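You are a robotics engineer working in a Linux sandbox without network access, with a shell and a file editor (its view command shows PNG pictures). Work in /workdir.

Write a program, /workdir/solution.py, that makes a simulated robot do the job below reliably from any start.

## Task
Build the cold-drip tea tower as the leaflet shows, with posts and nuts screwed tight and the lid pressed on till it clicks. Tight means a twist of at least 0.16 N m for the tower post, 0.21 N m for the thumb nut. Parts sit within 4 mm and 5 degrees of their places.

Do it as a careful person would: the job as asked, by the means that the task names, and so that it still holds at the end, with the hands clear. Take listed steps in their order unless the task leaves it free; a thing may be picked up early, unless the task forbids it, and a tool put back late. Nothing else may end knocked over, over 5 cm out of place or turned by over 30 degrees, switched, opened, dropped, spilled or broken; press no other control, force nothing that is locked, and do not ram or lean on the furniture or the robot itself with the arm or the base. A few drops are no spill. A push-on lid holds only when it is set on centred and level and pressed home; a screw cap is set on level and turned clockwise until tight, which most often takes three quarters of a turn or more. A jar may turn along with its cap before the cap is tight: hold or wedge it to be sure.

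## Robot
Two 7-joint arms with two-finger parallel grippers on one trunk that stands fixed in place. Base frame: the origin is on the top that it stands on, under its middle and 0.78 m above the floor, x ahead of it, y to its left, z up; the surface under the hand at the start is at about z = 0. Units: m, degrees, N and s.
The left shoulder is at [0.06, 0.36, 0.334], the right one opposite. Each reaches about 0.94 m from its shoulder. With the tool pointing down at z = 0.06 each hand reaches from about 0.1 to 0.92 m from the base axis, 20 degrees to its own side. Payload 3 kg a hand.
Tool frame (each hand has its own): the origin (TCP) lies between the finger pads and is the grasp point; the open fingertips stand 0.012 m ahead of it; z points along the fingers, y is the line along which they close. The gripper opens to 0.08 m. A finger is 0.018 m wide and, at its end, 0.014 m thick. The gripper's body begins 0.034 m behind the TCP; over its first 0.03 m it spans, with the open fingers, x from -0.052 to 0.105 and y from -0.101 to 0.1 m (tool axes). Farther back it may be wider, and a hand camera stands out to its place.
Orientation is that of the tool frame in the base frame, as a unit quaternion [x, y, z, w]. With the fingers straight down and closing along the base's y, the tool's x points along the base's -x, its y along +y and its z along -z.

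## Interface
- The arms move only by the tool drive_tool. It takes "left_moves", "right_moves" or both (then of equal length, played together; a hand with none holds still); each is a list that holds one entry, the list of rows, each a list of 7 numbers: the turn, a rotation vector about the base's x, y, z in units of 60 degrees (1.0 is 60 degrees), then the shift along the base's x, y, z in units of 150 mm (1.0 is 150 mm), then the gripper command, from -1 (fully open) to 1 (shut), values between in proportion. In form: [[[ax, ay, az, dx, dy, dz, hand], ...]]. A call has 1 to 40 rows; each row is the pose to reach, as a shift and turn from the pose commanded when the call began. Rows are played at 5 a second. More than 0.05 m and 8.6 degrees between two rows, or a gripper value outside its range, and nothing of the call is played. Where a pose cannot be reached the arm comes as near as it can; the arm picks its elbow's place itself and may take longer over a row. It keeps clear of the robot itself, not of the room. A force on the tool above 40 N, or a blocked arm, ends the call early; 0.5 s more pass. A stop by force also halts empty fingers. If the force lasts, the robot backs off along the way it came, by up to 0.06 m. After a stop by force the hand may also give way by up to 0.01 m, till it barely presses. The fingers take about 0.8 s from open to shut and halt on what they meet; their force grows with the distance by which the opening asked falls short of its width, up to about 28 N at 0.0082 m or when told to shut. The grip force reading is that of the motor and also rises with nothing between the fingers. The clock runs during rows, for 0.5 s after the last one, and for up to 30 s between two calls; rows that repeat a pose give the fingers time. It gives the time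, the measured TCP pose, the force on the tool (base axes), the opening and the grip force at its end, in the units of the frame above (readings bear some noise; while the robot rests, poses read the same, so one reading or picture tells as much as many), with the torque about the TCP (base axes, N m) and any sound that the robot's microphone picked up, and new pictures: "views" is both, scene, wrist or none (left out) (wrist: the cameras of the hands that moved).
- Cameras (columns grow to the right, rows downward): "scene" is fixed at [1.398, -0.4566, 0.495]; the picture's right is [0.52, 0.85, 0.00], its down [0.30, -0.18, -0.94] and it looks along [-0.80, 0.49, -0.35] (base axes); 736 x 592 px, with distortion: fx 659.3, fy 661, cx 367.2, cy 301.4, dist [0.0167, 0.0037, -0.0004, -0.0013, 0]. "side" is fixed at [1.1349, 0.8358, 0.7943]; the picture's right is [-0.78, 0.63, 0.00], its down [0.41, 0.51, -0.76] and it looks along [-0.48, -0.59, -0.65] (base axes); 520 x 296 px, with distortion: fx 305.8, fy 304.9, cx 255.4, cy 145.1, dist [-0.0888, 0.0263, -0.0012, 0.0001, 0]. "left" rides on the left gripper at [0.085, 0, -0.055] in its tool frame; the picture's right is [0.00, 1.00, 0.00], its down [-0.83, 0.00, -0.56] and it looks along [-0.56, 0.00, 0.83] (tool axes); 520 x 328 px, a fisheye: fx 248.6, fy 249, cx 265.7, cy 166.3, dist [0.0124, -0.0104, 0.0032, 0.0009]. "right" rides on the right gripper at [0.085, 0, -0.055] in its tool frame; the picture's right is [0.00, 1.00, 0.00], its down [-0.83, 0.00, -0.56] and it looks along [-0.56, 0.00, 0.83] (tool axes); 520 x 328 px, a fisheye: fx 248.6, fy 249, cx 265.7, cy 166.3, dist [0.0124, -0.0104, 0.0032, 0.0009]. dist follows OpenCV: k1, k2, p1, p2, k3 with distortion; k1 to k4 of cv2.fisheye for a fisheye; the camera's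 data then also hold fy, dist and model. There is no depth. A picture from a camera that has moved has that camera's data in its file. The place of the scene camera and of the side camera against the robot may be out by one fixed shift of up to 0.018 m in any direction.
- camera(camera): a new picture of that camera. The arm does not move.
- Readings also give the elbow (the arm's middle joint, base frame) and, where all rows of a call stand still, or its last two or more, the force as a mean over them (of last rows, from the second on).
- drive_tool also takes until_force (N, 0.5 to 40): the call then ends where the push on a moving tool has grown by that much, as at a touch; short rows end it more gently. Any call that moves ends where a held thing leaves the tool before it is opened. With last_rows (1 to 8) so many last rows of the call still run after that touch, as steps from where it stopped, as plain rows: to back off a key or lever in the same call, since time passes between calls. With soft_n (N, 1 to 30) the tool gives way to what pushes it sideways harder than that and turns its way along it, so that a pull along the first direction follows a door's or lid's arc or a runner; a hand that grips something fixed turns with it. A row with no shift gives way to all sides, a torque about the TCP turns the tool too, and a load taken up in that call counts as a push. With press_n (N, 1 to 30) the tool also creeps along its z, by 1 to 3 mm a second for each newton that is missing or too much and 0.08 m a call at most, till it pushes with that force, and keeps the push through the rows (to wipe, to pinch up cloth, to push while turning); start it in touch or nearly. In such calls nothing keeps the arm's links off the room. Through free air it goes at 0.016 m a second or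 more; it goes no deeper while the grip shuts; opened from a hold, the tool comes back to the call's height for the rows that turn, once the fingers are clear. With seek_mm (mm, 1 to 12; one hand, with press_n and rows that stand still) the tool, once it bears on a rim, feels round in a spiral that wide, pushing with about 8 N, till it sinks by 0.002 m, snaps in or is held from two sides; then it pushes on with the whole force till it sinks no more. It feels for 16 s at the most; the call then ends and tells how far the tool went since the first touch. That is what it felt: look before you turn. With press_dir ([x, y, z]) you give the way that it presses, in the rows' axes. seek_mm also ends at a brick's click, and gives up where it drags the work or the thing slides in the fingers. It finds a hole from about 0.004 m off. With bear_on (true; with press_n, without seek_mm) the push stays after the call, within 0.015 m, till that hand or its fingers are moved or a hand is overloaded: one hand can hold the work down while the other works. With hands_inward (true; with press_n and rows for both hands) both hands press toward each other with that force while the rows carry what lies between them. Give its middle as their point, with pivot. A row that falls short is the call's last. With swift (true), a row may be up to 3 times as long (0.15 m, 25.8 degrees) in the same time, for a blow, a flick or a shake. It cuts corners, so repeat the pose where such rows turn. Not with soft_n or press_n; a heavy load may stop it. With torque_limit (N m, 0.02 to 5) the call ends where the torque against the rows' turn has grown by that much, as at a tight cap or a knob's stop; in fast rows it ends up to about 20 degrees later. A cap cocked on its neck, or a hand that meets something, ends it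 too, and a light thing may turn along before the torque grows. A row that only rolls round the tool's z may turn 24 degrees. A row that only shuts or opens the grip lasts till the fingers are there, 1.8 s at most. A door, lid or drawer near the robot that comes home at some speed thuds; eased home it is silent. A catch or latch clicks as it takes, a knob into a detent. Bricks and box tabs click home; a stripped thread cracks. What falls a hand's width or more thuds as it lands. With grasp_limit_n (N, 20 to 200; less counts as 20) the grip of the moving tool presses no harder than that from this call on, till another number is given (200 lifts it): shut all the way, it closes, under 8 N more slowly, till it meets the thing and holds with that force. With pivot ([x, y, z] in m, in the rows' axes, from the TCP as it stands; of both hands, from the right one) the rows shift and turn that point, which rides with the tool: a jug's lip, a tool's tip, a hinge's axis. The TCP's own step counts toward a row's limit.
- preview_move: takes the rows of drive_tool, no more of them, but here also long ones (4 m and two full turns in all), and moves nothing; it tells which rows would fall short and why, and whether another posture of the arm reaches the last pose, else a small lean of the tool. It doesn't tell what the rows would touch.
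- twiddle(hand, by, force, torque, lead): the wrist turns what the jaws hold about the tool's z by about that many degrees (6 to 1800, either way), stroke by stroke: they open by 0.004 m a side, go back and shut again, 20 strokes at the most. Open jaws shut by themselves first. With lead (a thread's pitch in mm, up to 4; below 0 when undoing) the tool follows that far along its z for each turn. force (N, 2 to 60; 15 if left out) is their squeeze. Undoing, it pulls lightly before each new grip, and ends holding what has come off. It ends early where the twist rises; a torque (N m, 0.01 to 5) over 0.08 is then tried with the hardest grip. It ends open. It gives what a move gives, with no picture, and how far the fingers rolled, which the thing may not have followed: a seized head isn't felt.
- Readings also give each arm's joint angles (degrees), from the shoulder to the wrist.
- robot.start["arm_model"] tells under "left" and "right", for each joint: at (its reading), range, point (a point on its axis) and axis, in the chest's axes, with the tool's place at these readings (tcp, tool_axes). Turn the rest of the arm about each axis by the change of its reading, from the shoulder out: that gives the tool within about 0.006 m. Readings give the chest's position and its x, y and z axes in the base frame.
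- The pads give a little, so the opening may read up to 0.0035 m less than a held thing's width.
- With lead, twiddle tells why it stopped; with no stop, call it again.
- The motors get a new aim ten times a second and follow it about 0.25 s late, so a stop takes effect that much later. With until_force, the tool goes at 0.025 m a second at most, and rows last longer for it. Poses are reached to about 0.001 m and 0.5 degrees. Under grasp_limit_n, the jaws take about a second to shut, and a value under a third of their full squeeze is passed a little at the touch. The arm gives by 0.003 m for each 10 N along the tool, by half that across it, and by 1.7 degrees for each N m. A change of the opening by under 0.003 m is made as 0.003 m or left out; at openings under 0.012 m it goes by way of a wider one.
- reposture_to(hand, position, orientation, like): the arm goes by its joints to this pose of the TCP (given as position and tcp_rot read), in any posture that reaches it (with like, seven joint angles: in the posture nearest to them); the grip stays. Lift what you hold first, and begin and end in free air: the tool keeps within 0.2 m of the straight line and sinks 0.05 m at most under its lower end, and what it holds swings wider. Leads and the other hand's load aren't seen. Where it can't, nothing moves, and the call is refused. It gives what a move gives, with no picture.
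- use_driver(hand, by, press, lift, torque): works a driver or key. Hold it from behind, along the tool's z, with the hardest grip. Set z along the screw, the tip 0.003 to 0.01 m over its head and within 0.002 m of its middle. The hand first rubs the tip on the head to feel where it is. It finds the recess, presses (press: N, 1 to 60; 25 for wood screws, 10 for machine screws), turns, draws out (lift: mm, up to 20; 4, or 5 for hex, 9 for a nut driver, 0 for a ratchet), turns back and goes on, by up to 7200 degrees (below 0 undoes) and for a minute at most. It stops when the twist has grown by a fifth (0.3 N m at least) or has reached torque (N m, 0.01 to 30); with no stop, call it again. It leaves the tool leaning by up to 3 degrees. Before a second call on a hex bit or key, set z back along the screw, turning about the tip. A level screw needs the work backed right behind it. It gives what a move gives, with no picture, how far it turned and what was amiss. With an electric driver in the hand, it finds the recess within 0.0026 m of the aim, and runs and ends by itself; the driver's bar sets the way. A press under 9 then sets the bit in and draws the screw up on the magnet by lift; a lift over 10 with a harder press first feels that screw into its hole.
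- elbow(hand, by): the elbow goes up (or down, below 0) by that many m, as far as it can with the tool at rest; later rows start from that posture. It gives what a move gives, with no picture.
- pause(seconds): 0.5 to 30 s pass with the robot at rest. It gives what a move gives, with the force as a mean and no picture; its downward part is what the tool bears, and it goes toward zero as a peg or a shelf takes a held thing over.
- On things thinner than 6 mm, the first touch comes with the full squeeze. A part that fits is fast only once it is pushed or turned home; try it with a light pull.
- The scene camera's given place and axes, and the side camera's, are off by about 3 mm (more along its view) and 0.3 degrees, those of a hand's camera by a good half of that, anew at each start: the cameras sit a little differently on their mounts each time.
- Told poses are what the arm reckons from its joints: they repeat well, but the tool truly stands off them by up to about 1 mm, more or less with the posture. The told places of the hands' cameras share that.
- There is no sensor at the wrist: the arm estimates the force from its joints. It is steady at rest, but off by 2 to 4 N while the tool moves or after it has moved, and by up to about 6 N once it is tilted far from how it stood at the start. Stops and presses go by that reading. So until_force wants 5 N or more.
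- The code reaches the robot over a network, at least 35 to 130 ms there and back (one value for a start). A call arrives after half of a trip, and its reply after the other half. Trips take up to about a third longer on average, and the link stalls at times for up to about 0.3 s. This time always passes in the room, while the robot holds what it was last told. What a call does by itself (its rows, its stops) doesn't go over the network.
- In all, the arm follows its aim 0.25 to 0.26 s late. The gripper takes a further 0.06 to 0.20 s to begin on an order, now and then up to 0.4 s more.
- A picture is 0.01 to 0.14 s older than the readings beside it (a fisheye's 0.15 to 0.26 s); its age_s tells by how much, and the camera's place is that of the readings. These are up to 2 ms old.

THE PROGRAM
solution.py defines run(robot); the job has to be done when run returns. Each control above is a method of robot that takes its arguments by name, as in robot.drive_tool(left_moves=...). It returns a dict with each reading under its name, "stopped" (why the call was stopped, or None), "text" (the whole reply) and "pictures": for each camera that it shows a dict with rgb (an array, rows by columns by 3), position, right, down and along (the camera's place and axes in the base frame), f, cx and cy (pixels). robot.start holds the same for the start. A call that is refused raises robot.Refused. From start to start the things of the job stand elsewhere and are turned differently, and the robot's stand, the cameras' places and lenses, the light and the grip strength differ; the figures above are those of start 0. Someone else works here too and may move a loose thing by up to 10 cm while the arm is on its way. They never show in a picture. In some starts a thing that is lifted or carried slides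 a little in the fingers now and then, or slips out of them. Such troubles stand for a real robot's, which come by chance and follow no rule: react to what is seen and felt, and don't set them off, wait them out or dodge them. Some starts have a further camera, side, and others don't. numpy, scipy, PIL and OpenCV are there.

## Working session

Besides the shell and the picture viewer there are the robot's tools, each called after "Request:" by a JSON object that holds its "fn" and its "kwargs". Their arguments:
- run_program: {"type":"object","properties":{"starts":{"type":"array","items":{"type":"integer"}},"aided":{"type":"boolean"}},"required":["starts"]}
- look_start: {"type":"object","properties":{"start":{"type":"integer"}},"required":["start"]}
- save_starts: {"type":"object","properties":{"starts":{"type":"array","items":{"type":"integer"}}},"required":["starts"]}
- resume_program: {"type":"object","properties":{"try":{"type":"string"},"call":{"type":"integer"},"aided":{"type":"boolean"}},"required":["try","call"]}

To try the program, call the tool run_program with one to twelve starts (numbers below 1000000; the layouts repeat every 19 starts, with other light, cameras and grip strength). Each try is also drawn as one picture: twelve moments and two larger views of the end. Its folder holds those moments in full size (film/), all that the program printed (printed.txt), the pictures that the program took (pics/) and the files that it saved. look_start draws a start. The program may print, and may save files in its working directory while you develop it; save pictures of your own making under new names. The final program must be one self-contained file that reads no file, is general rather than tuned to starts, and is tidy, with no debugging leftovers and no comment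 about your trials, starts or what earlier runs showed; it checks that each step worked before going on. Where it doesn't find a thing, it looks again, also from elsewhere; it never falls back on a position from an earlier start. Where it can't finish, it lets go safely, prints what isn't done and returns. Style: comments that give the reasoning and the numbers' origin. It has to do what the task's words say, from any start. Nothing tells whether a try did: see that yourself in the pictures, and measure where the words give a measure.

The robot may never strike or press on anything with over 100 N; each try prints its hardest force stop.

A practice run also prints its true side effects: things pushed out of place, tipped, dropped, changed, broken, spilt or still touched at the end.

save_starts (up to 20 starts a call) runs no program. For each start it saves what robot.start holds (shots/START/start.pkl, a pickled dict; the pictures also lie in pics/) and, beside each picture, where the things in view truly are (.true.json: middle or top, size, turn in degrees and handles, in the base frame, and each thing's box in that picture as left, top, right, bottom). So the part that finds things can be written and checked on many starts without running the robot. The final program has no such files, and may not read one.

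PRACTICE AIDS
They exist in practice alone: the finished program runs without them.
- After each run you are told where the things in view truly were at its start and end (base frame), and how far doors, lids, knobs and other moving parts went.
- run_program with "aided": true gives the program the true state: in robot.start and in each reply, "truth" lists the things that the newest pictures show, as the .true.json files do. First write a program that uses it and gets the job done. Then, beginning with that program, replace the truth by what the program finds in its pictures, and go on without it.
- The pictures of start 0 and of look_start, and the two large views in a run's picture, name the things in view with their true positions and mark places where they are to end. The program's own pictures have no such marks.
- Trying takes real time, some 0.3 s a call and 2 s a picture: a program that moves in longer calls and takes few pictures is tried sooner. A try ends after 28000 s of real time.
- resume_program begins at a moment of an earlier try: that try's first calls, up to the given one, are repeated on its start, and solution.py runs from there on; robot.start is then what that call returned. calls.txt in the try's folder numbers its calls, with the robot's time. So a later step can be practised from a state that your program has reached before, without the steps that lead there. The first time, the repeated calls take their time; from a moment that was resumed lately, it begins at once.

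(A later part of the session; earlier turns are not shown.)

```bash
cd /workdir && cat src/a_head.py src/b_shapes.py
```

```text
"""Build the cold-drip tea tower in the order of its leaflet.

Every part has a small solid model. The hand cameras find the parts by fitting
the models' edges to their pictures; the same models keep hand and arm clear
of everything when a grasp is chosen. Each part is looked at again just before
it is gripped, measured in the fingers together with the tower, set down by
touch, and checked in its place before the next one is fetched.

Lengths are in m, angles in degrees, forces in N; poses are 4 x 4 matrices.
"""
from collections import namedtuple
from copy import copy
from dataclasses import dataclass, field
from functools import cached_property
from itertools import product

import cv2
import numpy as np
from scipy.spatial import cKDTree
from scipy.spatial.transform import Rotation

EX, EY, EZ = np.eye(3)


class Failed(Exception):
    """A step did not work; the message says which and why."""


# ---------------------------------------------------------------- poses

def unit(v):
    return v / (np.linalg.norm(v, axis=-1, keepdims=True) + 1e-12)


def shift(x=0.0, y=0.0, z=0.0):
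    pose = np.eye(4)
    pose[:3, 3] = x, y, z
    return pose


def turn(rotvec, about=(0.0, 0.0, 0.0)):
    """The motion that turns by a rotation vector (degrees) about a point."""
    pose = np.eye(4)
    pose[:3, :3] = cv2.Rodrigues(np.radians(np.asarray(rotvec, float)))[0]
    pose[:3, 3] = about - pose[:3, :3] @ about
    return pose


def frame(position, axes):
    """The pose with that origin and those x, y and z axes (which may be rounded)."""
    pose = shift(*position)
    pose[:3, :3] = Rotation.from_matrix(np.transpose(axes)).as_matrix()
    return pose


def inverse(pose):
    return np.linalg.inv(pose)


def apply(pose, points):
    """The points as moved by a pose, or by each of a stack of poses."""
    origin = pose[:3, 3] if pose.ndim == 2 else pose[:, None, :3, 3]
    return np.asarray(points) @ np.swapaxes(pose[..., :3, :3], -1, -2) + origin


def turn_between(start, end):
    return Rotation.from_matrix(end[:3, :3] @ start[:3, :3].T).as_rotvec(degrees=True)


def between(start, end, share):
    """The pose at that share of the straight way from start to end."""
    step = share * (end[:3, 3] - start[:3, 3])
    return shift(*step) @ turn(share * turn_between(start, end), start[:3, 3]) @ start


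def swing(a, b):
    """The rotation vector of the least turn from direction a to direction b."""
    axis = np.cross(a, b)
    return unit(axis) * np.degrees(np.arctan2(np.linalg.norm(axis), a @ b))


def tilt_of(pose):
    return np.degrees(np.arccos(np.clip(pose[..., 2, 2], -1, 1)))


def heading(v):
    return np.degrees(np.arctan2(v[1], v[0]))


def tool_pose(position, yaw=0.0, pitch=0.0):
    """Fingers down; at yaw 0 the camera is on the robot's side, and pitch raises it."""
    return shift(*position) @ turn(yaw * EZ) @ turn((180 + pitch) * EY)
# ---------------------------------------------------------------- models of the things

# A drum is a cylinder or cone along z; a ring is a circle that shows as an edge.
Drum = namedtuple("Drum", "low high r_low r_high stuff x", defaults=(0.0,))
Box = namedtuple("Box", "low high stuff", defaults=(None,))
Ring = namedtuple("Ring", "z radius x", defaults=(0.0,))


def circle(ring, step):
    """Points and tangents round a ring."""
    count = int(np.clip(2 * np.pi * ring.radius / step, 12, 120))
    angle = np.arange(count) * 2 * np.pi / count
    out = np.stack([np.cos(angle), np.sin(angle), 0 * angle], 1)
    return out * ring.radius + (ring.x, 0, ring.z), np.cross(EZ, out)


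def line(a, b, step):
    """Points and tangents along a straight edge."""
    count = int(np.clip(np.linalg.norm(b - a) / step, 1, 80))
    share = (np.arange(count)[:, None] + 0.5) / count
    return a + share * (b - a), np.tile(unit(b - a), (count, 1))


def lattice(*axes):
    return np.stack(np.meshgrid(*axes, indexing="ij"), -1).reshape(-1, len(axes))


def spaced(low, high, step):
    return np.linspace(low, high, int(np.ceil(abs(high - low) / step)) + 1)


@dataclass(eq=False)
class Shape:
    """A solid whose origin is the middle of its foot, with z up."""
    name: str
    drums: tuple = ()
    boxes: tuple = ()
    rings: tuple = ()

    @cached_property
    def cloud(self):
        """Points that fill the solid, closer together than a finger is thick."""
        points = [lattice(*(spaced(a, b, 0.009) for a, b in zip(box.low, box.high)))
                  for box in self.boxes]
        for drum in self.drums:
            for z in spaced(drum.low, drum.high, 0.007):
                radius = np.interp(z, drum[:2], drum[2:4])
                radii = spaced(radius, 0, 0.009) if z in drum[:2] else [radius]
                points += [circle(Ring(z, r, drum.x), 0.006)[0] for r in radii]
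        return np.concatenate(points)

    @cached_property
    def height(self):
        return self.cloud[:, 2].max()

    @cached_property
    def radius(self):
        return np.hypot(*self.cloud[:, :2].T).max()

    @property
    def is_round(self):
        return not self.boxes

    def hides(self, points, eye, grow=-0.0004):
        """Which points lie behind the solid as seen from eye.

        The solid is shrunk a little by default so that its own edges stay in view.
        """
        ray = points - eye
        ray[np.abs(ray) < 1e-9] = 1e-9
        hidden = np.zeros(len(points), bool)
        for box in self.boxes:
            a, b = (np.subtract(box.low, grow) - eye) / ray, (np.add(box.high, grow) - eye) / ray
            enter, leave = np.minimum(a, b).max(1), np.maximum(a, b).min(1)
            hidden |= np.maximum(enter, 0) < np.minimum(leave, 1)
        flat = (ray[:, :2] ** 2).sum(1)
        for drum in self.drums:
            off = eye[:2] - (drum.x, 0)
            nearest = -(ray[:, :2] @ off) / flat
            radius = min(drum.r_low, drum.r_high) + grow
            half = np.sqrt(np.maximum(nearest ** 2 - (off @ off - radius ** 2) / flat, 0))
            a, b = (drum.low - grow - eye[2]) / ray[:, 2], (drum.high + grow - eye[2]) / ray[:, 2]
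            enter = np.maximum(nearest - half, np.minimum(a, b))
            leave = np.minimum(nearest + half, np.maximum(a, b))
            hidden |= np.maximum(enter, 0) < np.minimum(leave, 1)
        return hidden

    def edges(self, eye, step):
        """Points and tangents of the edges and outlines that show from eye."""
        pieces = [circle(ring, step) for ring in self.rings]
        for drum in self.drums:
            off = eye[:2] - (drum.x, 0)
            distance = np.linalg.norm(off)
            if distance > 1.2 * max(drum.r_low, drum.r_high):
                spread = np.arccos(drum.r_high / distance)
                for angle in np.arctan2(off[1], off[0]) + np.array([-spread, spread]):
                    out = np.array([np.cos(angle), np.sin(angle), 0])
                    pieces.append(line(out * drum.r_low + (drum.x, 0, drum.low),
                                       out * drum.r_high + (drum.x, 0, drum.high), step))
        for box in self.boxes:
            corners = lattice(*zip(box.low, box.high))
            pieces += [line(corners[i], corners[i | bit], step)
                       for i in range(8) for bit in (1, 2, 4) if not i & bit]
        points, tangents = map(np.concatenate, zip(*pieces))
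        shown = ~self.hides(points, eye)
        return points[shown], tangents[shown]

    @cached_property
    def patches(self):
        """Points well inside the faces, by material: where its colour is read."""
        found = {}
        for low, high, stuff in self.boxes:
            top = lattice(*(np.linspace(a + 0.008, b - 0.008, 6) for a, b in zip(low[:2], high[:2])),
                          [high[2]])
            found.setdefault(stuff, []).append(top)
        for drum in self.drums:
            rings = (Ring(drum.high, 0.65 * drum.r_high, drum.x),
                     Ring(drum.low, 0.65 * drum.r_low, drum.x),
                     Ring(np.mean(drum[:2]), np.mean(drum[2:4]), drum.x))
            found.setdefault(drum.stuff, []).extend(circle(ring, 0.005)[0] for ring in rings)
        return {stuff: np.concatenate(points) for stuff, points in found.items() if stuff}


def turned(name, drums, rings):
    """A round part from sizes in mm: drums (z from, z to, diameters, material), rings (z, diameter)."""
    return Shape(name,
                 drums=tuple(Drum(a / 1000, b / 1000, c / 2000, d / 2000, stuff)
                             for a, b, c, d, stuff in drums),
                 rings=tuple(Ring(z / 1000, d / 2000) for z, d in rings))


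def board(length, width, height, stuff=None):
    return (Box((-length / 2, -width / 2, 0), (length / 2, width / 2, height), stuff),)


# The kit's sizes, taken from close pictures and from the gripper's opening on each part.
POST_X = 0.080          # studs and shelf holes lie this far from the middle
BASE_TOP = 0.020
STUD_TOP = 0.034
BLOCK_TOP = 0.034
POST_HOLES, CHAMBER_HOLE, TANK_HOLE = (-0.110, -0.055), 0.015, 0.105    # along the parts block

BASE = Shape("tower base", boxes=board(0.210, 0.1205, BASE_TOP, "wood"),
             drums=tuple(Drum(BASE_TOP, STUD_TOP, 0.004, 0.004, None, x) for x in (-POST_X, POST_X)),
             rings=(Ring(BASE_TOP, 0.0285),))
BLOCK = Shape("parts block", boxes=board(0.280, 0.080, BLOCK_TOP, "light wood"),
              rings=(*(Ring(BLOCK_TOP, 0.013, x) for x in POST_HOLES),
                     *(Ring(BLOCK_TOP, 0.0105, x) for x in (CHAMBER_HOLE, TANK_HOLE))))
PALE_SHELF, DARK_SHELF = (
    Shape(name, boxes=board(0.200, 0.058, 0.012, stuff),
          rings=(Ring(0.012, 0.0106), Ring(0.012, hole, -POST_X), Ring(0.012, hole, POST_X)))
    for name, stuff, hole in (("pale shelf", "wood", 0.00755), ("dark shelf", "red wood", 0.0045)))
POST = turned("tower post",     # its lowest part is an octagon, 22 across the flats
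              [(0, 95, 23, 23, "wood"), (95, 194, 14, 14, "wood"), (194, 196, 14, 11.5, None),
               (196, 221, 8, 8, None)],
              [(0, 23), (95, 23), (195, 13), (196, 8), (221, 6.6)])
CARAFE = turned("tea carafe",
                [(0, 4, 48, 55, "glass"), (4, 62, 55, 55, "glass")],
                [(3.8, 55.2), (21.8, 55.2), (33.8, 55.4), (62, 55), (62, 49)])
FUNNEL = turned("steel funnel",
                [(0, 16, 24, 47, None), (16, 27, 56.5, 57.5, "steel")],
                [(16, 56.5), (27, 57.5), (27, 52.6)])
CHAMBER, TANK = (
    turned(name,
           [(0, 8, 6, 20, None), (8, neck, 20, 20, "brass"),
            (neck, neck + 4, wide - 6, wide, "glass"), (neck + 4, top, wide, wide, "glass")],
           [(8, 20), (neck + 4, wide), (top, wide), (top, wide - 6.3)])
    for name, wide, neck, top in (("leaf chamber", 52, 22, 72), ("water tank", 58, 26, 104)))
STONE = turned("filter stone",
               [(0, 6, 42, 42, "white"), (6, 27, 4, 4, None), (27, 36.5, 10.5, 12, None)],
               [(2, 42), (6, 42.3), (36.3, 12)])
SPREADER = turned("drip spreader",
                  [(0, 7.5, 44, 44, None), (7.5, 18.2, 54, 54, "brass")],
                  [(7.5, 54), (18.2, 54.2), (18.2, 45.6)])
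NUT = turned("thumb nut",
             [(0, 4, 15, 15, None), (4, 15, 28, 28, "brass")],
             [(4, 27.8), (14.8, 27.8), (14.8, 8)])
LID = turned("tank lid",
             [(0, 8, 51, 51, None), (8, 15.5, 58, 58, "wood"), (15.5, 31, 14, 18, None)],
             [(8.3, 58), (15.3, 57.5), (29.5, 17.5)])

# Things on the table that the arms must only keep clear of.
TEAPOT = Shape("teapot", drums=(Drum(0, 0.108, 0.066, 0.066, None), Drum(0.108, 0.135, 0.04, 0.015, None)),
               boxes=(Box((-0.13, -0.015, 0.02), (0.13, 0.015, 0.108)),))
BEAKER = turned("steel beaker", [(0, 104, 54, 75, "steel")], [(104, 75)])
BOWL = turned("tea bowl", [(0, 31, 50, 86, "white")], [(30, 86)])
LEAFLET = Shape("leaflet", boxes=board(0.305, 0.420, 0.001, "white"))
LEAFLET_LEAN = 60

SHELVES, VESSELS = (PALE_SHELF, DARK_SHELF), (CHAMBER, TANK)
BLOCK_SEATS = {POST: [shift(x, 0, 0.004) for x in POST_HOLES],
               CHAMBER: [shift(CHAMBER_HOLE, 0, 0.012)], TANK: [shift(TANK_HOLE, 0, 0.008)]}
# Tilts at which a part comes to rest: a vessel lies on its nozzle, on a neighbour, or flat.
TOPPLED = {CHAMBER: (46, 70, 90), TANK: (46, 70, 90), CARAFE: (90,), POST: (90,)}


@dataclass(eq=False)
class Thing:
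    shape: Shape
    pose: np.ndarray
    match: float = 0.0      # how well its model agreed with the last pictures, 0 to 1

    @property
    def name(self):
        return self.shape.name

    @property
    def middle(self):
        return self.at(self.shape.height / 2)

    def at(self, z, x=0.0):
        return apply(self.pose, (x, 0, z))

    def cloud(self):
        return apply(self.pose, self.shape.cloud)

    def moved(self, motion):
        return Thing(self.shape, motion @ self.pose)

    def hides(self, points, eye, **options):
        back = inverse(self.pose)
        return self.shape.hides(apply(back, points), apply(back, eye), **options)


CAMERA = np.array([0.085, 0, -0.055])       # in the tool frame
FINGER_BOXES = 6


def hand_boxes(opening):
    """The hand as boxes in the tool frame: the fingers first, then the body and what it carries."""
    half = opening / 2
    fingers = [((-0.0095, half, -0.010), (0.0095, half + 0.015, 0.012)),
               ((-0.0105, half + 0.005, -0.022), (0.0105, half + 0.022, -0.010)),
               ((-0.0105, half + 0.008, -0.037), (0.0105, half + 0.030, -0.022))]
    fingers += [((a[0], -b[1], a[2]), (b[0], -a[1], b[2])) for a, b in fingers]
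    body = [((-0.022, -0.101, -0.062), (0.022, 0.101, -0.034)),     # palm
            ((-0.030, -0.104, -0.125), (0.030, 0.104, -0.062)),
            ((-0.052, -0.018, -0.092), (-0.020, 0.018, -0.049)),    # box on its back
            ((-0.045, -0.090, -0.165), (0.045, 0.090, -0.112)),     # flange with its handle
            ((0.072, -0.015, -0.090), (0.113, 0.015, -0.046)),      # camera
            ((0.050, -0.006, -0.100), (0.072, 0.006, -0.074)),      # its strut
            ((0.030, -0.006, -0.110), (0.050, 0.006, -0.087))]
    return tuple(Box(a, b) for a, b in fingers + body)
```

```bash
cd /workdir && cat src/e_reach.py src/f_arm.py src/g_bench.py
```

```text
# ---------------------------------------------------------------- reach and clearance

class Linkage:
    """One arm's joints, worked on stacks of poses, with balls that enclose its links."""
    BENT = 36       # the elbow is straight at 27 degrees, where the arm is hard to steer

    def __init__(self, model, chest):
        self.rest = np.array(model["at"])
        self.low, self.high = np.transpose(model["range"])
        self.low[3] = self.BENT
        self.points = apply(chest, model["point"])
        self.axes = unit(np.array(model["axis"]) @ chest[:3, :3].T)
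        self.tool = chest @ frame(model["tcp"], model["tool_axes"])
        self.shoulder = self.points[0]
        _, _, upper, elbow, wrist, _, flange = self.points
        hinge, along_fore, across = self.axes[3:6]
        along_fore = along_fore * np.sign(along_fore @ (wrist - elbow))     # the arms mirror each other
        along_upper, along_tool = unit(upper - self.shoulder), self.tool[:3, 2]
        inward = -across * np.sign(across[1] * self.shoulder[1])    # the wrist's motor stands out this way
        balls = [(2, upper - d * along_upper, 0.063) for d in (0.04, 0.10, 0.16, 0.22)]
        balls += [(2, elbow + d * hinge, 0.058) for d in (-0.06, 0, 0.06)]
        balls += [(4, wrist - d * along_fore + side * inward, radius) for d, side, radius in (
            (0.33, 0, 0.06), (0.28, 0, 0.06), (0.22, 0, 0.057), (0.18, 0.05, 0.045), (0.14, 0.08, 0.035),
            (0.10, 0.087, 0.035), (0.06, 0.093, 0.035), (0, 0.082, 0.054), (0, 0.04, 0.054), (0, -0.005, 0.054))]
        balls += [(5, flange - d * along_tool, 0.049) for d in (0.06, 0.10, 0.145)]
        balls += [(5, (wrist + flange - 0.107 * along_tool) / 2, 0.05)]
        self.links, self.centres, self.radii = map(np.array, zip(*balls))

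    def motions(self, joints):
        """How each of the seven links has moved from its rest, for each row of joint angles."""
        motions = [np.eye(4)]
        for point, axis, angles in zip(self.points, self.axes, (joints - self.rest).T):
            step = np.tile(np.eye(4), (len(joints), 1, 1))
            step[:, :3, :3] = Rotation.from_rotvec(angles[:, None] * axis, degrees=True).as_matrix()
            step[:, :3, 3] = point - step[:, :3, :3] @ point
            motions.append(motions[-1] @ step)
        return np.stack(motions[1:], 1)

    def tools(self, joints):
        return self.motions(joints)[:, -1] @ self.tool

    def balls(self, joints):
        motions = self.motions(joints)[:, self.links]
        return np.einsum("nbij,bj->nbi", motions[..., :3, :3], self.centres) + motions[..., :3, 3]

    def follow(self, joints, poses, free=np.ones(7), rounds=12):
        """The nearest joint angles for the poses, and their least distance from a limit (-1: out of reach)."""
        joints = np.broadcast_to(joints, (len(poses), 7)).astype(float)
        lever = 0.3     # weighs turns against shifts
        for _ in range(rounds):
            motions = self.motions(joints)
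            tools = motions[:, -1] @ self.tool
            axes = np.einsum("nbij,bj->nbi", motions[..., :3, :3], self.axes)
            points = np.einsum("nbij,bj->nbi", motions[..., :3, :3], self.points) + motions[..., :3, 3]
            rates = np.dstack([np.cross(axes, tools[:, None, :3, 3] - points), lever * axes]) * free[:, None]
            askew = Rotation.from_matrix(poses[:, :3, :3] @ tools[:, :3, :3].swapaxes(1, 2)).as_rotvec()
            miss = np.hstack([poses[:, :3, 3] - tools[:, :3, 3], lever * askew])
            step = np.degrees(rates @ np.linalg.solve(rates.swapaxes(1, 2) @ rates + 1e-4 * np.eye(6),
                                                      miss[..., None]))[..., 0]
            joints += step / np.maximum(np.abs(step).max(1, keepdims=True) / 25, 1)
            joints = np.clip(joints, self.low, self.high)
        spare = np.minimum(joints - self.low, self.high - joints).min(1)
        return joints, np.where(np.linalg.norm(miss, axis=1) < 0.001, spare, -1)

    def solve(self, poses, seeds):
        """Like follow, from elbow-up postures that seeds give: the third joint, which stays, the fifth and sixth."""
        out = poses[:, :3, 3] - 0.2 * poses[:, :3, 2] - self.shoulder
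        joints = np.tile([0.0, 30, 0, 100, 0, 0, 0], (len(poses), 1))
        joints[:, [2, 4, 5]] = seeds
        joints[:, 0] = heading(out.T) * self.axes[0, 2] - 0.7 * joints[:, 2]
        askew = inverse(self.tools(joints)) @ poses
        roll = heading((askew[:, 0, 0] + askew[:, 1, 1], askew[:, 1, 0] - askew[:, 0, 1]))
        middle = (self.low[6] + self.high[6]) / 2
        joints[:, 6] = (roll * (self.axes[6] @ self.tool[:3, 2]) - middle + 180) % 360 - 180 + middle
        return self.follow(joints, poses, free=np.array([1, 1, 0, 1, 1, 1, 1]), rounds=16)


class Obstacles:
    """The table and a cloud of points that the arm has to keep off."""
    FAR = 0.05      # gaps wider than this are all the same

    def __init__(self, things):
        self.points = np.concatenate([np.zeros((1, 3)), *(thing.cloud() for thing in things)])
        self.tree = cKDTree(self.points)

    def gaps(self, points, radii=0.0):
        """For each row of points or balls, the narrowest gap to the cloud or the table."""
        distances = self.tree.query(points, distance_upper_bound=self.FAR + np.max(radii))[0]
        return np.minimum((np.minimum(distances, points[..., 2]) - radii).min(-1), self.FAR)

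    def hand_gaps(self, tools, opening):
        """For each tool pose, the gaps at the fingers and at the hand's body."""
        low, high = (np.array(side, np.float32) for side in list(zip(*hand_boxes(opening)))[:2])
        corners = np.array([lattice(*zip(a, b)) for a, b in zip(low, high)])
        gaps = np.empty((len(tools), len(low)))
        for gap, tool in zip(gaps, tools):
            local = apply(inverse(tool), self.points).astype(np.float32)
            local = local[((local > low.min(0) - self.FAR) & (local < high.max(0) + self.FAR)).all(1), None]
            outside = np.maximum(np.maximum(low - local, local - high), 0)
            gap[:] = np.sqrt(np.einsum("pbk,pbk->pb", outside, outside).min(0, initial=self.FAR ** 2))
            gap[:] = np.minimum(gap, apply(tool, corners)[..., 2].min(1))
        return np.stack([gaps[:, :FINGER_BOXES].min(1), gaps[:, FINGER_BOXES:].min(1)], 1)
# ---------------------------------------------------------------- moving an arm

WIDE_OPEN = 0.08
Stance = namedtuple("Stance", "cost tool joints")


class Arm:
    """One arm: its readings, what it holds, and the ways to move it."""
    ROW_TIME, ROW_TURN, ROWS = 0.2, 8.0, 40     # what drive_tool allows, with a little to spare

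    def __init__(self, robot, side):
        self.robot, self.side = robot, side
        chest = frame(robot.start["chest position"], robot.start["chest axes"])
        self.linkage = Linkage(robot.start["arm_model"][side], chest)
        self.mount = np.eye(4)      # the camera's true pose in its told frame
        self.asked = WIDE_OPEN      # the opening last asked for
        self.load = None            # the thing in the fingers
        self.hold = None            # and its pose in the tool frame
        self.read(robot.start)

    def read(self, reply):
        def own(name):
            return np.array(reply[f"{self.side}_{name}"])
        self.reply = reply
        self.tool = frame(own("position"), Rotation.from_quat(own("tcp_rot")).as_matrix().T)
        self.joints, self.opening = own("joint angles"), float(own("grip_width"))
        self.force, self.torque = own("force"), own("torque")
        if self.load:
            self.load.pose = self.tool @ self.hold

    def drive(self, poses, openings=None, **options):
        """Play one row for each pose; gives whether the robot stopped early.

        Rows count from the pose last commanded. Counting them from the measured pose instead
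        is the same in free air, and under load it keeps the push.
        """
        openings = np.broadcast_to(self.asked if openings is None else openings, len(poses))
        for first in range(0, len(poses), self.ROWS):
            rows = [[*turn_between(self.tool, pose) / 60, *(pose - self.tool)[:3, 3] / 0.15,
                     1 - 2 * opening / WIDE_OPEN]
                    for pose, opening in zip(poses[first:first + self.ROWS], openings[first:])]
            self.read(self.robot.drive_tool(**{f"{self.side}_moves": [np.array(rows).tolist()]}, **options))
            self.asked = openings[first + len(rows) - 1]
            if self.reply["stopped"]:
                return True
        return False

    def way(self, *goals, speed=0.15):
        """Rows along straight lines through the goals."""
        poses = [self.tool]
        for goal in goals:
            start = poses[-1]
            count = int(1 + max(np.linalg.norm((goal - start)[:3, 3]) / (speed * self.ROW_TIME),
                                np.linalg.norm(turn_between(start, goal)) / self.ROW_TURN))
            poses += [between(start, goal, (k + 1) / count) for k in range(count)]
        return poses[1:]

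    def move(self, *goals, speed=0.15, opening=None):
        """Go through free air, and make sure of arriving."""
        stopped = self.drive(self.way(*goals, speed=speed), opening)
        if stopped or np.linalg.norm((goals[-1] - self.tool)[:3, 3]) > 0.012:
            raise Failed(f"the {self.side} hand did not get where it was sent: {self.reply['stopped']}")

    def lower(self, goal):
        """Go the last bit past a part slowly, and stop at once if the hand meets something."""
        self.drive(self.way(goal, speed=0.025), until_force=8)
        if np.linalg.norm((goal - self.tool)[:3, 3]) > 0.003:
            raise Failed(f"the {self.side} hand met something")

    def look(self):
        """A picture by a call of its own: one that came with a move could be older than the move's end."""
        self.drive([self.tool], views="wrist")
        return View(self.reply["pictures"][self.side], self.tool, self.opening, self.mount, self.load)

    def set_fingers(self, opening, **options):
        self.drive([self.tool] * 2, opening, **options)

    def stance(self, tools, obstacles, opening, approach=0.08, sweep=()):
        """The cheapest of these tool poses to come straight down on, or None if none is clear.

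        sweep lists motions that the tool must be able to follow from there. Narrow gaps,
        joints near their limits, a leaning tool and an elbow turned aside all cost.
        """
        tools = np.asarray(tools)
        leans = 180 - tilt_of(tools)
        wrists = ((0, 50), (0, 140), (-90, 90), (90, 90))       # a leaning tool is reached in several ways
        seeds = np.array([(k, swivel, *wrist) for k, lean in enumerate(leans) for swivel in (0, -25, 25, -55, 55)
                          for wrist in (wrists if lean > 25 else wrists[:1])])
        joints, spare = self.linkage.solve(tools[seeds[:, 0]], seeds[:, 1:])
        which, joints, spare = seeds[spare > 3, 0], joints[spare > 3], spare[spare > 3]
        if not len(which):
            return None
        column = [shift(z=rise) for rise in spaced(0, approach, 0.027)]
        gap = Obstacles.FAR
        for motions in (column, sweep):
            moved = joints
            for motion in motions:
                moved, left = self.linkage.follow(moved, motion @ tools[which], rounds=4)
                spare = np.minimum(spare, left)
                gap = np.minimum(gap, obstacles.gaps(self.linkage.balls(moved), self.linkage.radii))
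        costs = ((leans[which] / 40) ** 2 + np.abs(joints[:, 2]) / 100
                 + 4 * np.exp(-spare / 10) + 6 * np.exp(-gap / 0.01))
        best, judged = None, set()
        for k in sorted(np.flatnonzero((spare > 3) & (gap > 0.005)), key=costs.__getitem__):
            if best and costs[k] > best.cost:
                break
            if which[k] not in judged:
                judged.add(which[k])
                fingers, body = obstacles.hand_gaps([*column, *sweep] @ tools[which[k]], opening).min(0)
                cost = costs[k] + 2 * np.exp(-fingers / 0.004) + 6 * np.exp(-body / 0.007)
                if fingers > 0.0005 and body > 0.0035 and (not best or cost < best.cost):
                    best = Stance(cost, tools[which[k]], joints[k])
        return best

    def routes(self, stance, obstacles, least_rise):
        """Clear ways to a point above the stance, lowest first: the rise at the start, then the postures."""
        linkage = self.linkage
        hand = np.concatenate([lattice(*(spaced(a, b, 0.025) for a, b in zip(*box[:2])))
                               for box in hand_boxes(self.opening)])
        if self.load:
            hand = np.vstack([hand, apply(self.hold, self.load.shape.cloud[::3])])

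        def gaps(joints):
            return np.minimum(obstacles.gaps(apply(linkage.tools(joints), hand)),
                              obstacles.gaps(linkage.balls(joints), linkage.radii) + 0.012)

        def column(tool, joints, least):
            rises = np.arange(least, 0.42, 0.04)
            risen, spare = linkage.follow(joints, np.array([shift(z=rise) @ tool for rise in rises]))
            usable = np.logical_and.accumulate(spare >= 0) & (gaps(risen) > 0.025)
            return list(zip(rises[usable], risen[usable]))

        def clear(start, end):
            joints = np.linspace(start, end, 4 + int(np.abs(end - start).max() / 3))
            path = linkage.tools(joints)[:, :3, 3]
            stray = np.linalg.norm(path - np.linspace(path[0], path[-1], len(path)), axis=1).max()
            sag = min(path[0, 2], path[-1, 2]) - path[:, 2].min()
            return stray < 0.17 and sag < 0.03 and gaps(joints).min() > 0.025    # reposture_to allows 0.2, 0.05

        hoist = np.array([0, -1, 0, 0, 0, 1, 0])    # shoulder up and wrist down: the tool rises, upright
        ways = product(column(self.tool, self.joints, 0), column(stance.tool, stance.joints, least_rise),
                       (0, 8, 16, 28))
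        for (rise, start), (_, end), arch in sorted(ways, key=lambda w: w[0][0] + w[1][0] + np.sqrt(w[2]) / 10):
            postures = [start, (start + end) / 2 + arch * hoist, end] if arch else [start, end]
            if all(map(clear, postures, postures[1:])):
                yield rise, postures[1:]

    def travel(self, stance, obstacles, least_rise=0.0):
        """Rise, then swing by the joints to a point above the stance.

        Going by the joints keeps the elbow in the planned place; rows would let it wander.
        """
        for rise, postures in self.routes(stance, obstacles, least_rise):
            if rise:
                self.move(shift(z=rise) @ self.tool)
            for joints in postures:
                tool = self.linkage.tools(joints[None])[0]
                self.read(self.robot.reposture_to(
                    hand=self.side, position=tool[:3, 3].tolist(), like=joints.tolist(),
                    orientation=Rotation.from_matrix(tool[:3, :3]).as_quat().tolist()))
                if self.reply["stopped"]:
                    raise Failed(f"the {self.side} arm stopped on its way: {self.reply['stopped']}")
            return
        raise Failed(f"there is no clear way for the {self.side} arm")
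# ---------------------------------------------------------------- the table and what is on it

KIT = [POST, POST, CARAFE, FUNNEL, PALE_SHELF, CHAMBER, STONE, SPREADER, DARK_SHELF, NUT, NUT, TANK, LID]
BYSTANDERS = [BLOCK, BEAKER, BOWL, BOWL, BOWL]
CLEAR_CUT = (BASE, BLOCK, CARAFE, FUNNEL, STONE, SPREADER, NUT, LID)     # sharp edges, known height
IN_REACH = (0.12, -0.70), (0.98, 0.80)      # corners of the part of the table that is searched

# Where the right camera looks from (x, y, yaw), in three directions for the calibration;
# the left one's places mirror these about the middle of the searched part.
STATIONS = ((0.40, -0.28, 0), (0.64, -0.42, 0), (0.64, -0.12, 0), (0.55, -0.10, 90),
            (0.50, -0.12, 180), (0.56, -0.44, 150), (0.76, -0.27, 180))
STATION_HEIGHT, STATION_PITCH = 0.41, 20    # the fingers pass well over the leaflet, the tallest thing
SURVEY_OFFSETS = ((0, 0, 0), (-0.04, 0.08, 30), (0.02, -0.08, -30))


class Bench:
    """Both arms and all that is known about the things on the table."""

    def __init__(self, robot):
        self.arms = [Arm(robot, side) for side in ("right", "left")]
        self.parked, self.calibrated = set(), set()
        self.surveys, self.chart = 0, None
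        self.loose = []         # parts still to be fitted, and things that only stand there
        self.tower = []         # the base and the parts on it

    def obstacles(self, without=()):
        things = [thing for thing in self.loose + self.tower if thing not in without]
        if not things:          # before the first look, anything up to the leaflet's height may be anywhere
            things = [Thing(Shape("unknown", boxes=board(1.0, 1.6, 0)), shift(0.5, 0, 0.27))]
        return Obstacles(things)

    def park(self, arm):
        """Send an arm out to its own side, where it is in neither the way nor the view."""
        if arm not in self.parked:
            self.visit(arm, [tool_pose((0.36, 1.75 * arm.linkage.shoulder[1], 0.42))])
            self.parked.add(arm)

    def use(self, arm):
        """Only one arm is over the table at a time."""
        for other in self.arms:
            if other is not arm:
                self.park(other)
        self.parked.discard(arm)

    def visit(self, arm, tools):
        """Go to the best of these tool poses, or as low above it as is clear; gives whether there was one."""
        obstacles = self.obstacles(without=[arm.load])
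        stance = arm.stance(tools, obstacles, arm.opening, approach=0)
        if stance:
            arm.travel(stance, obstacles)
        return bool(stance)

    def overview(self, arm):
        """Pictures of the arm's half of the table; each survey takes them from other places."""
        self.use(arm)
        dx, dy, dyaw = SURVEY_OFFSETS[self.surveys % len(SURVEY_OFFSETS)]
        views = []
        for x, y, yaw in STATIONS:
            if arm.side == "left":
                y, yaw = np.sum(IN_REACH, 0)[1] - y, -yaw
            tool = tool_pose((x + dx, y + dy, STATION_HEIGHT), yaw + dyaw, STATION_PITCH) @ shift(*-CAMERA)
            if self.visit(arm, [tool, shift(z=0.06) @ tool]):
                views.append(arm.look())
        return views

    def survey(self):
        """Look over the whole table; find the base and all that is not yet on it."""
        views = {arm: self.overview(arm) for arm in self.arms}
        self.surveys += 1
        self.chart = Chart(sum(views.values(), []), *IN_REACH)
        self.loose = scenery(self.chart)
        for base in search(self.chart, [BASE], self.loose):
            old = self.tower[0] if self.tower else base
            motions = base.pose @ spins(BASE) @ inverse(old.pose)
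            self.tower = [part.moved(max(motions, key=np.trace)) for part in self.tower or [base]]
        wanted = KIT + BYSTANDERS
        for part in self.tower[1:]:
            wanted.remove(part.shape)
        self.loose += search(self.chart, wanted, self.loose + self.tower)
        for arm in self.arms:
            if arm not in self.calibrated:
                self.calibrate_camera(arm, views[arm])

    def calibrate_camera(self, arm, views):
        """Calibrate on the overview, then again with close looks all round one part.

        The overview alone leaves the camera up to 2 mm off along its line of sight.
        """
        marks = [thing for thing in self.loose + self.tower[:1] if thing.shape in CLEAR_CUT
                 and tilt_of(thing.pose) < 1 and agreement([thing], nearest_views(thing, views)) > SEEN]
        if not marks:
            raise Failed(f"the {arm.side} camera sees nothing to be calibrated on")
        calibrate(marks, views)
        self.use(arm)
        near = min(marks, key=lambda thing: np.linalg.norm(thing.middle - arm.linkage.shoulder - 0.55 * EX))
        close = [arm.look() for yaw in (-90, 0, 90, 180) if self.visit(
            arm, [tool_pose(near.at(near.shape.height + 0.06), yaw + off) for off in (0, -20, 20)])]
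        calibrate([thing for thing in marks if agreement([thing], close) > 1.5 * SEEN], views + close)
        self.calibrated.add(arm)

    def screens(self, *things):
        """What may hide the things: their neighbours, but for those of glass."""
        return [other for other in self.loose + self.tower
                if other not in things and other.shape not in (CARAFE, *VESSELS, TEAPOT)
                and np.linalg.norm((other.middle - things[0].middle)[:2]) < other.shape.radius + 0.1]

    def locate(self, part, views, slack):
        """Correct the pose of a part that should be within a centimetre of where it was."""
        screens = self.screens(part)
        slide([part], views, level_shifts(0.01, 0.001), screens)
        fit([part], views, slack, screens, reaches=(4, 3, 2, 1.5))
        judge(part, views[-1:], screens)
        if part.match < SEEN:
            raise Failed(f"the {part.name} is not where it was")

    def locate_tower(self, views):
        """Correct the tower's pose: its light base creeps when it is worked on."""
        screens = self.screens(*self.tower) + [arm.load for arm in self.arms if arm.load]
        slide(self.tower, views, level_shifts(0.008, 0.001), screens)
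        fit(self.tower, views, STANDING, screens, reaches=(5, 4, 3, 2, 1.5))
        if agreement(self.tower, views, screens=screens) < SEEN:
            raise Failed("the tower is not where it was")
```

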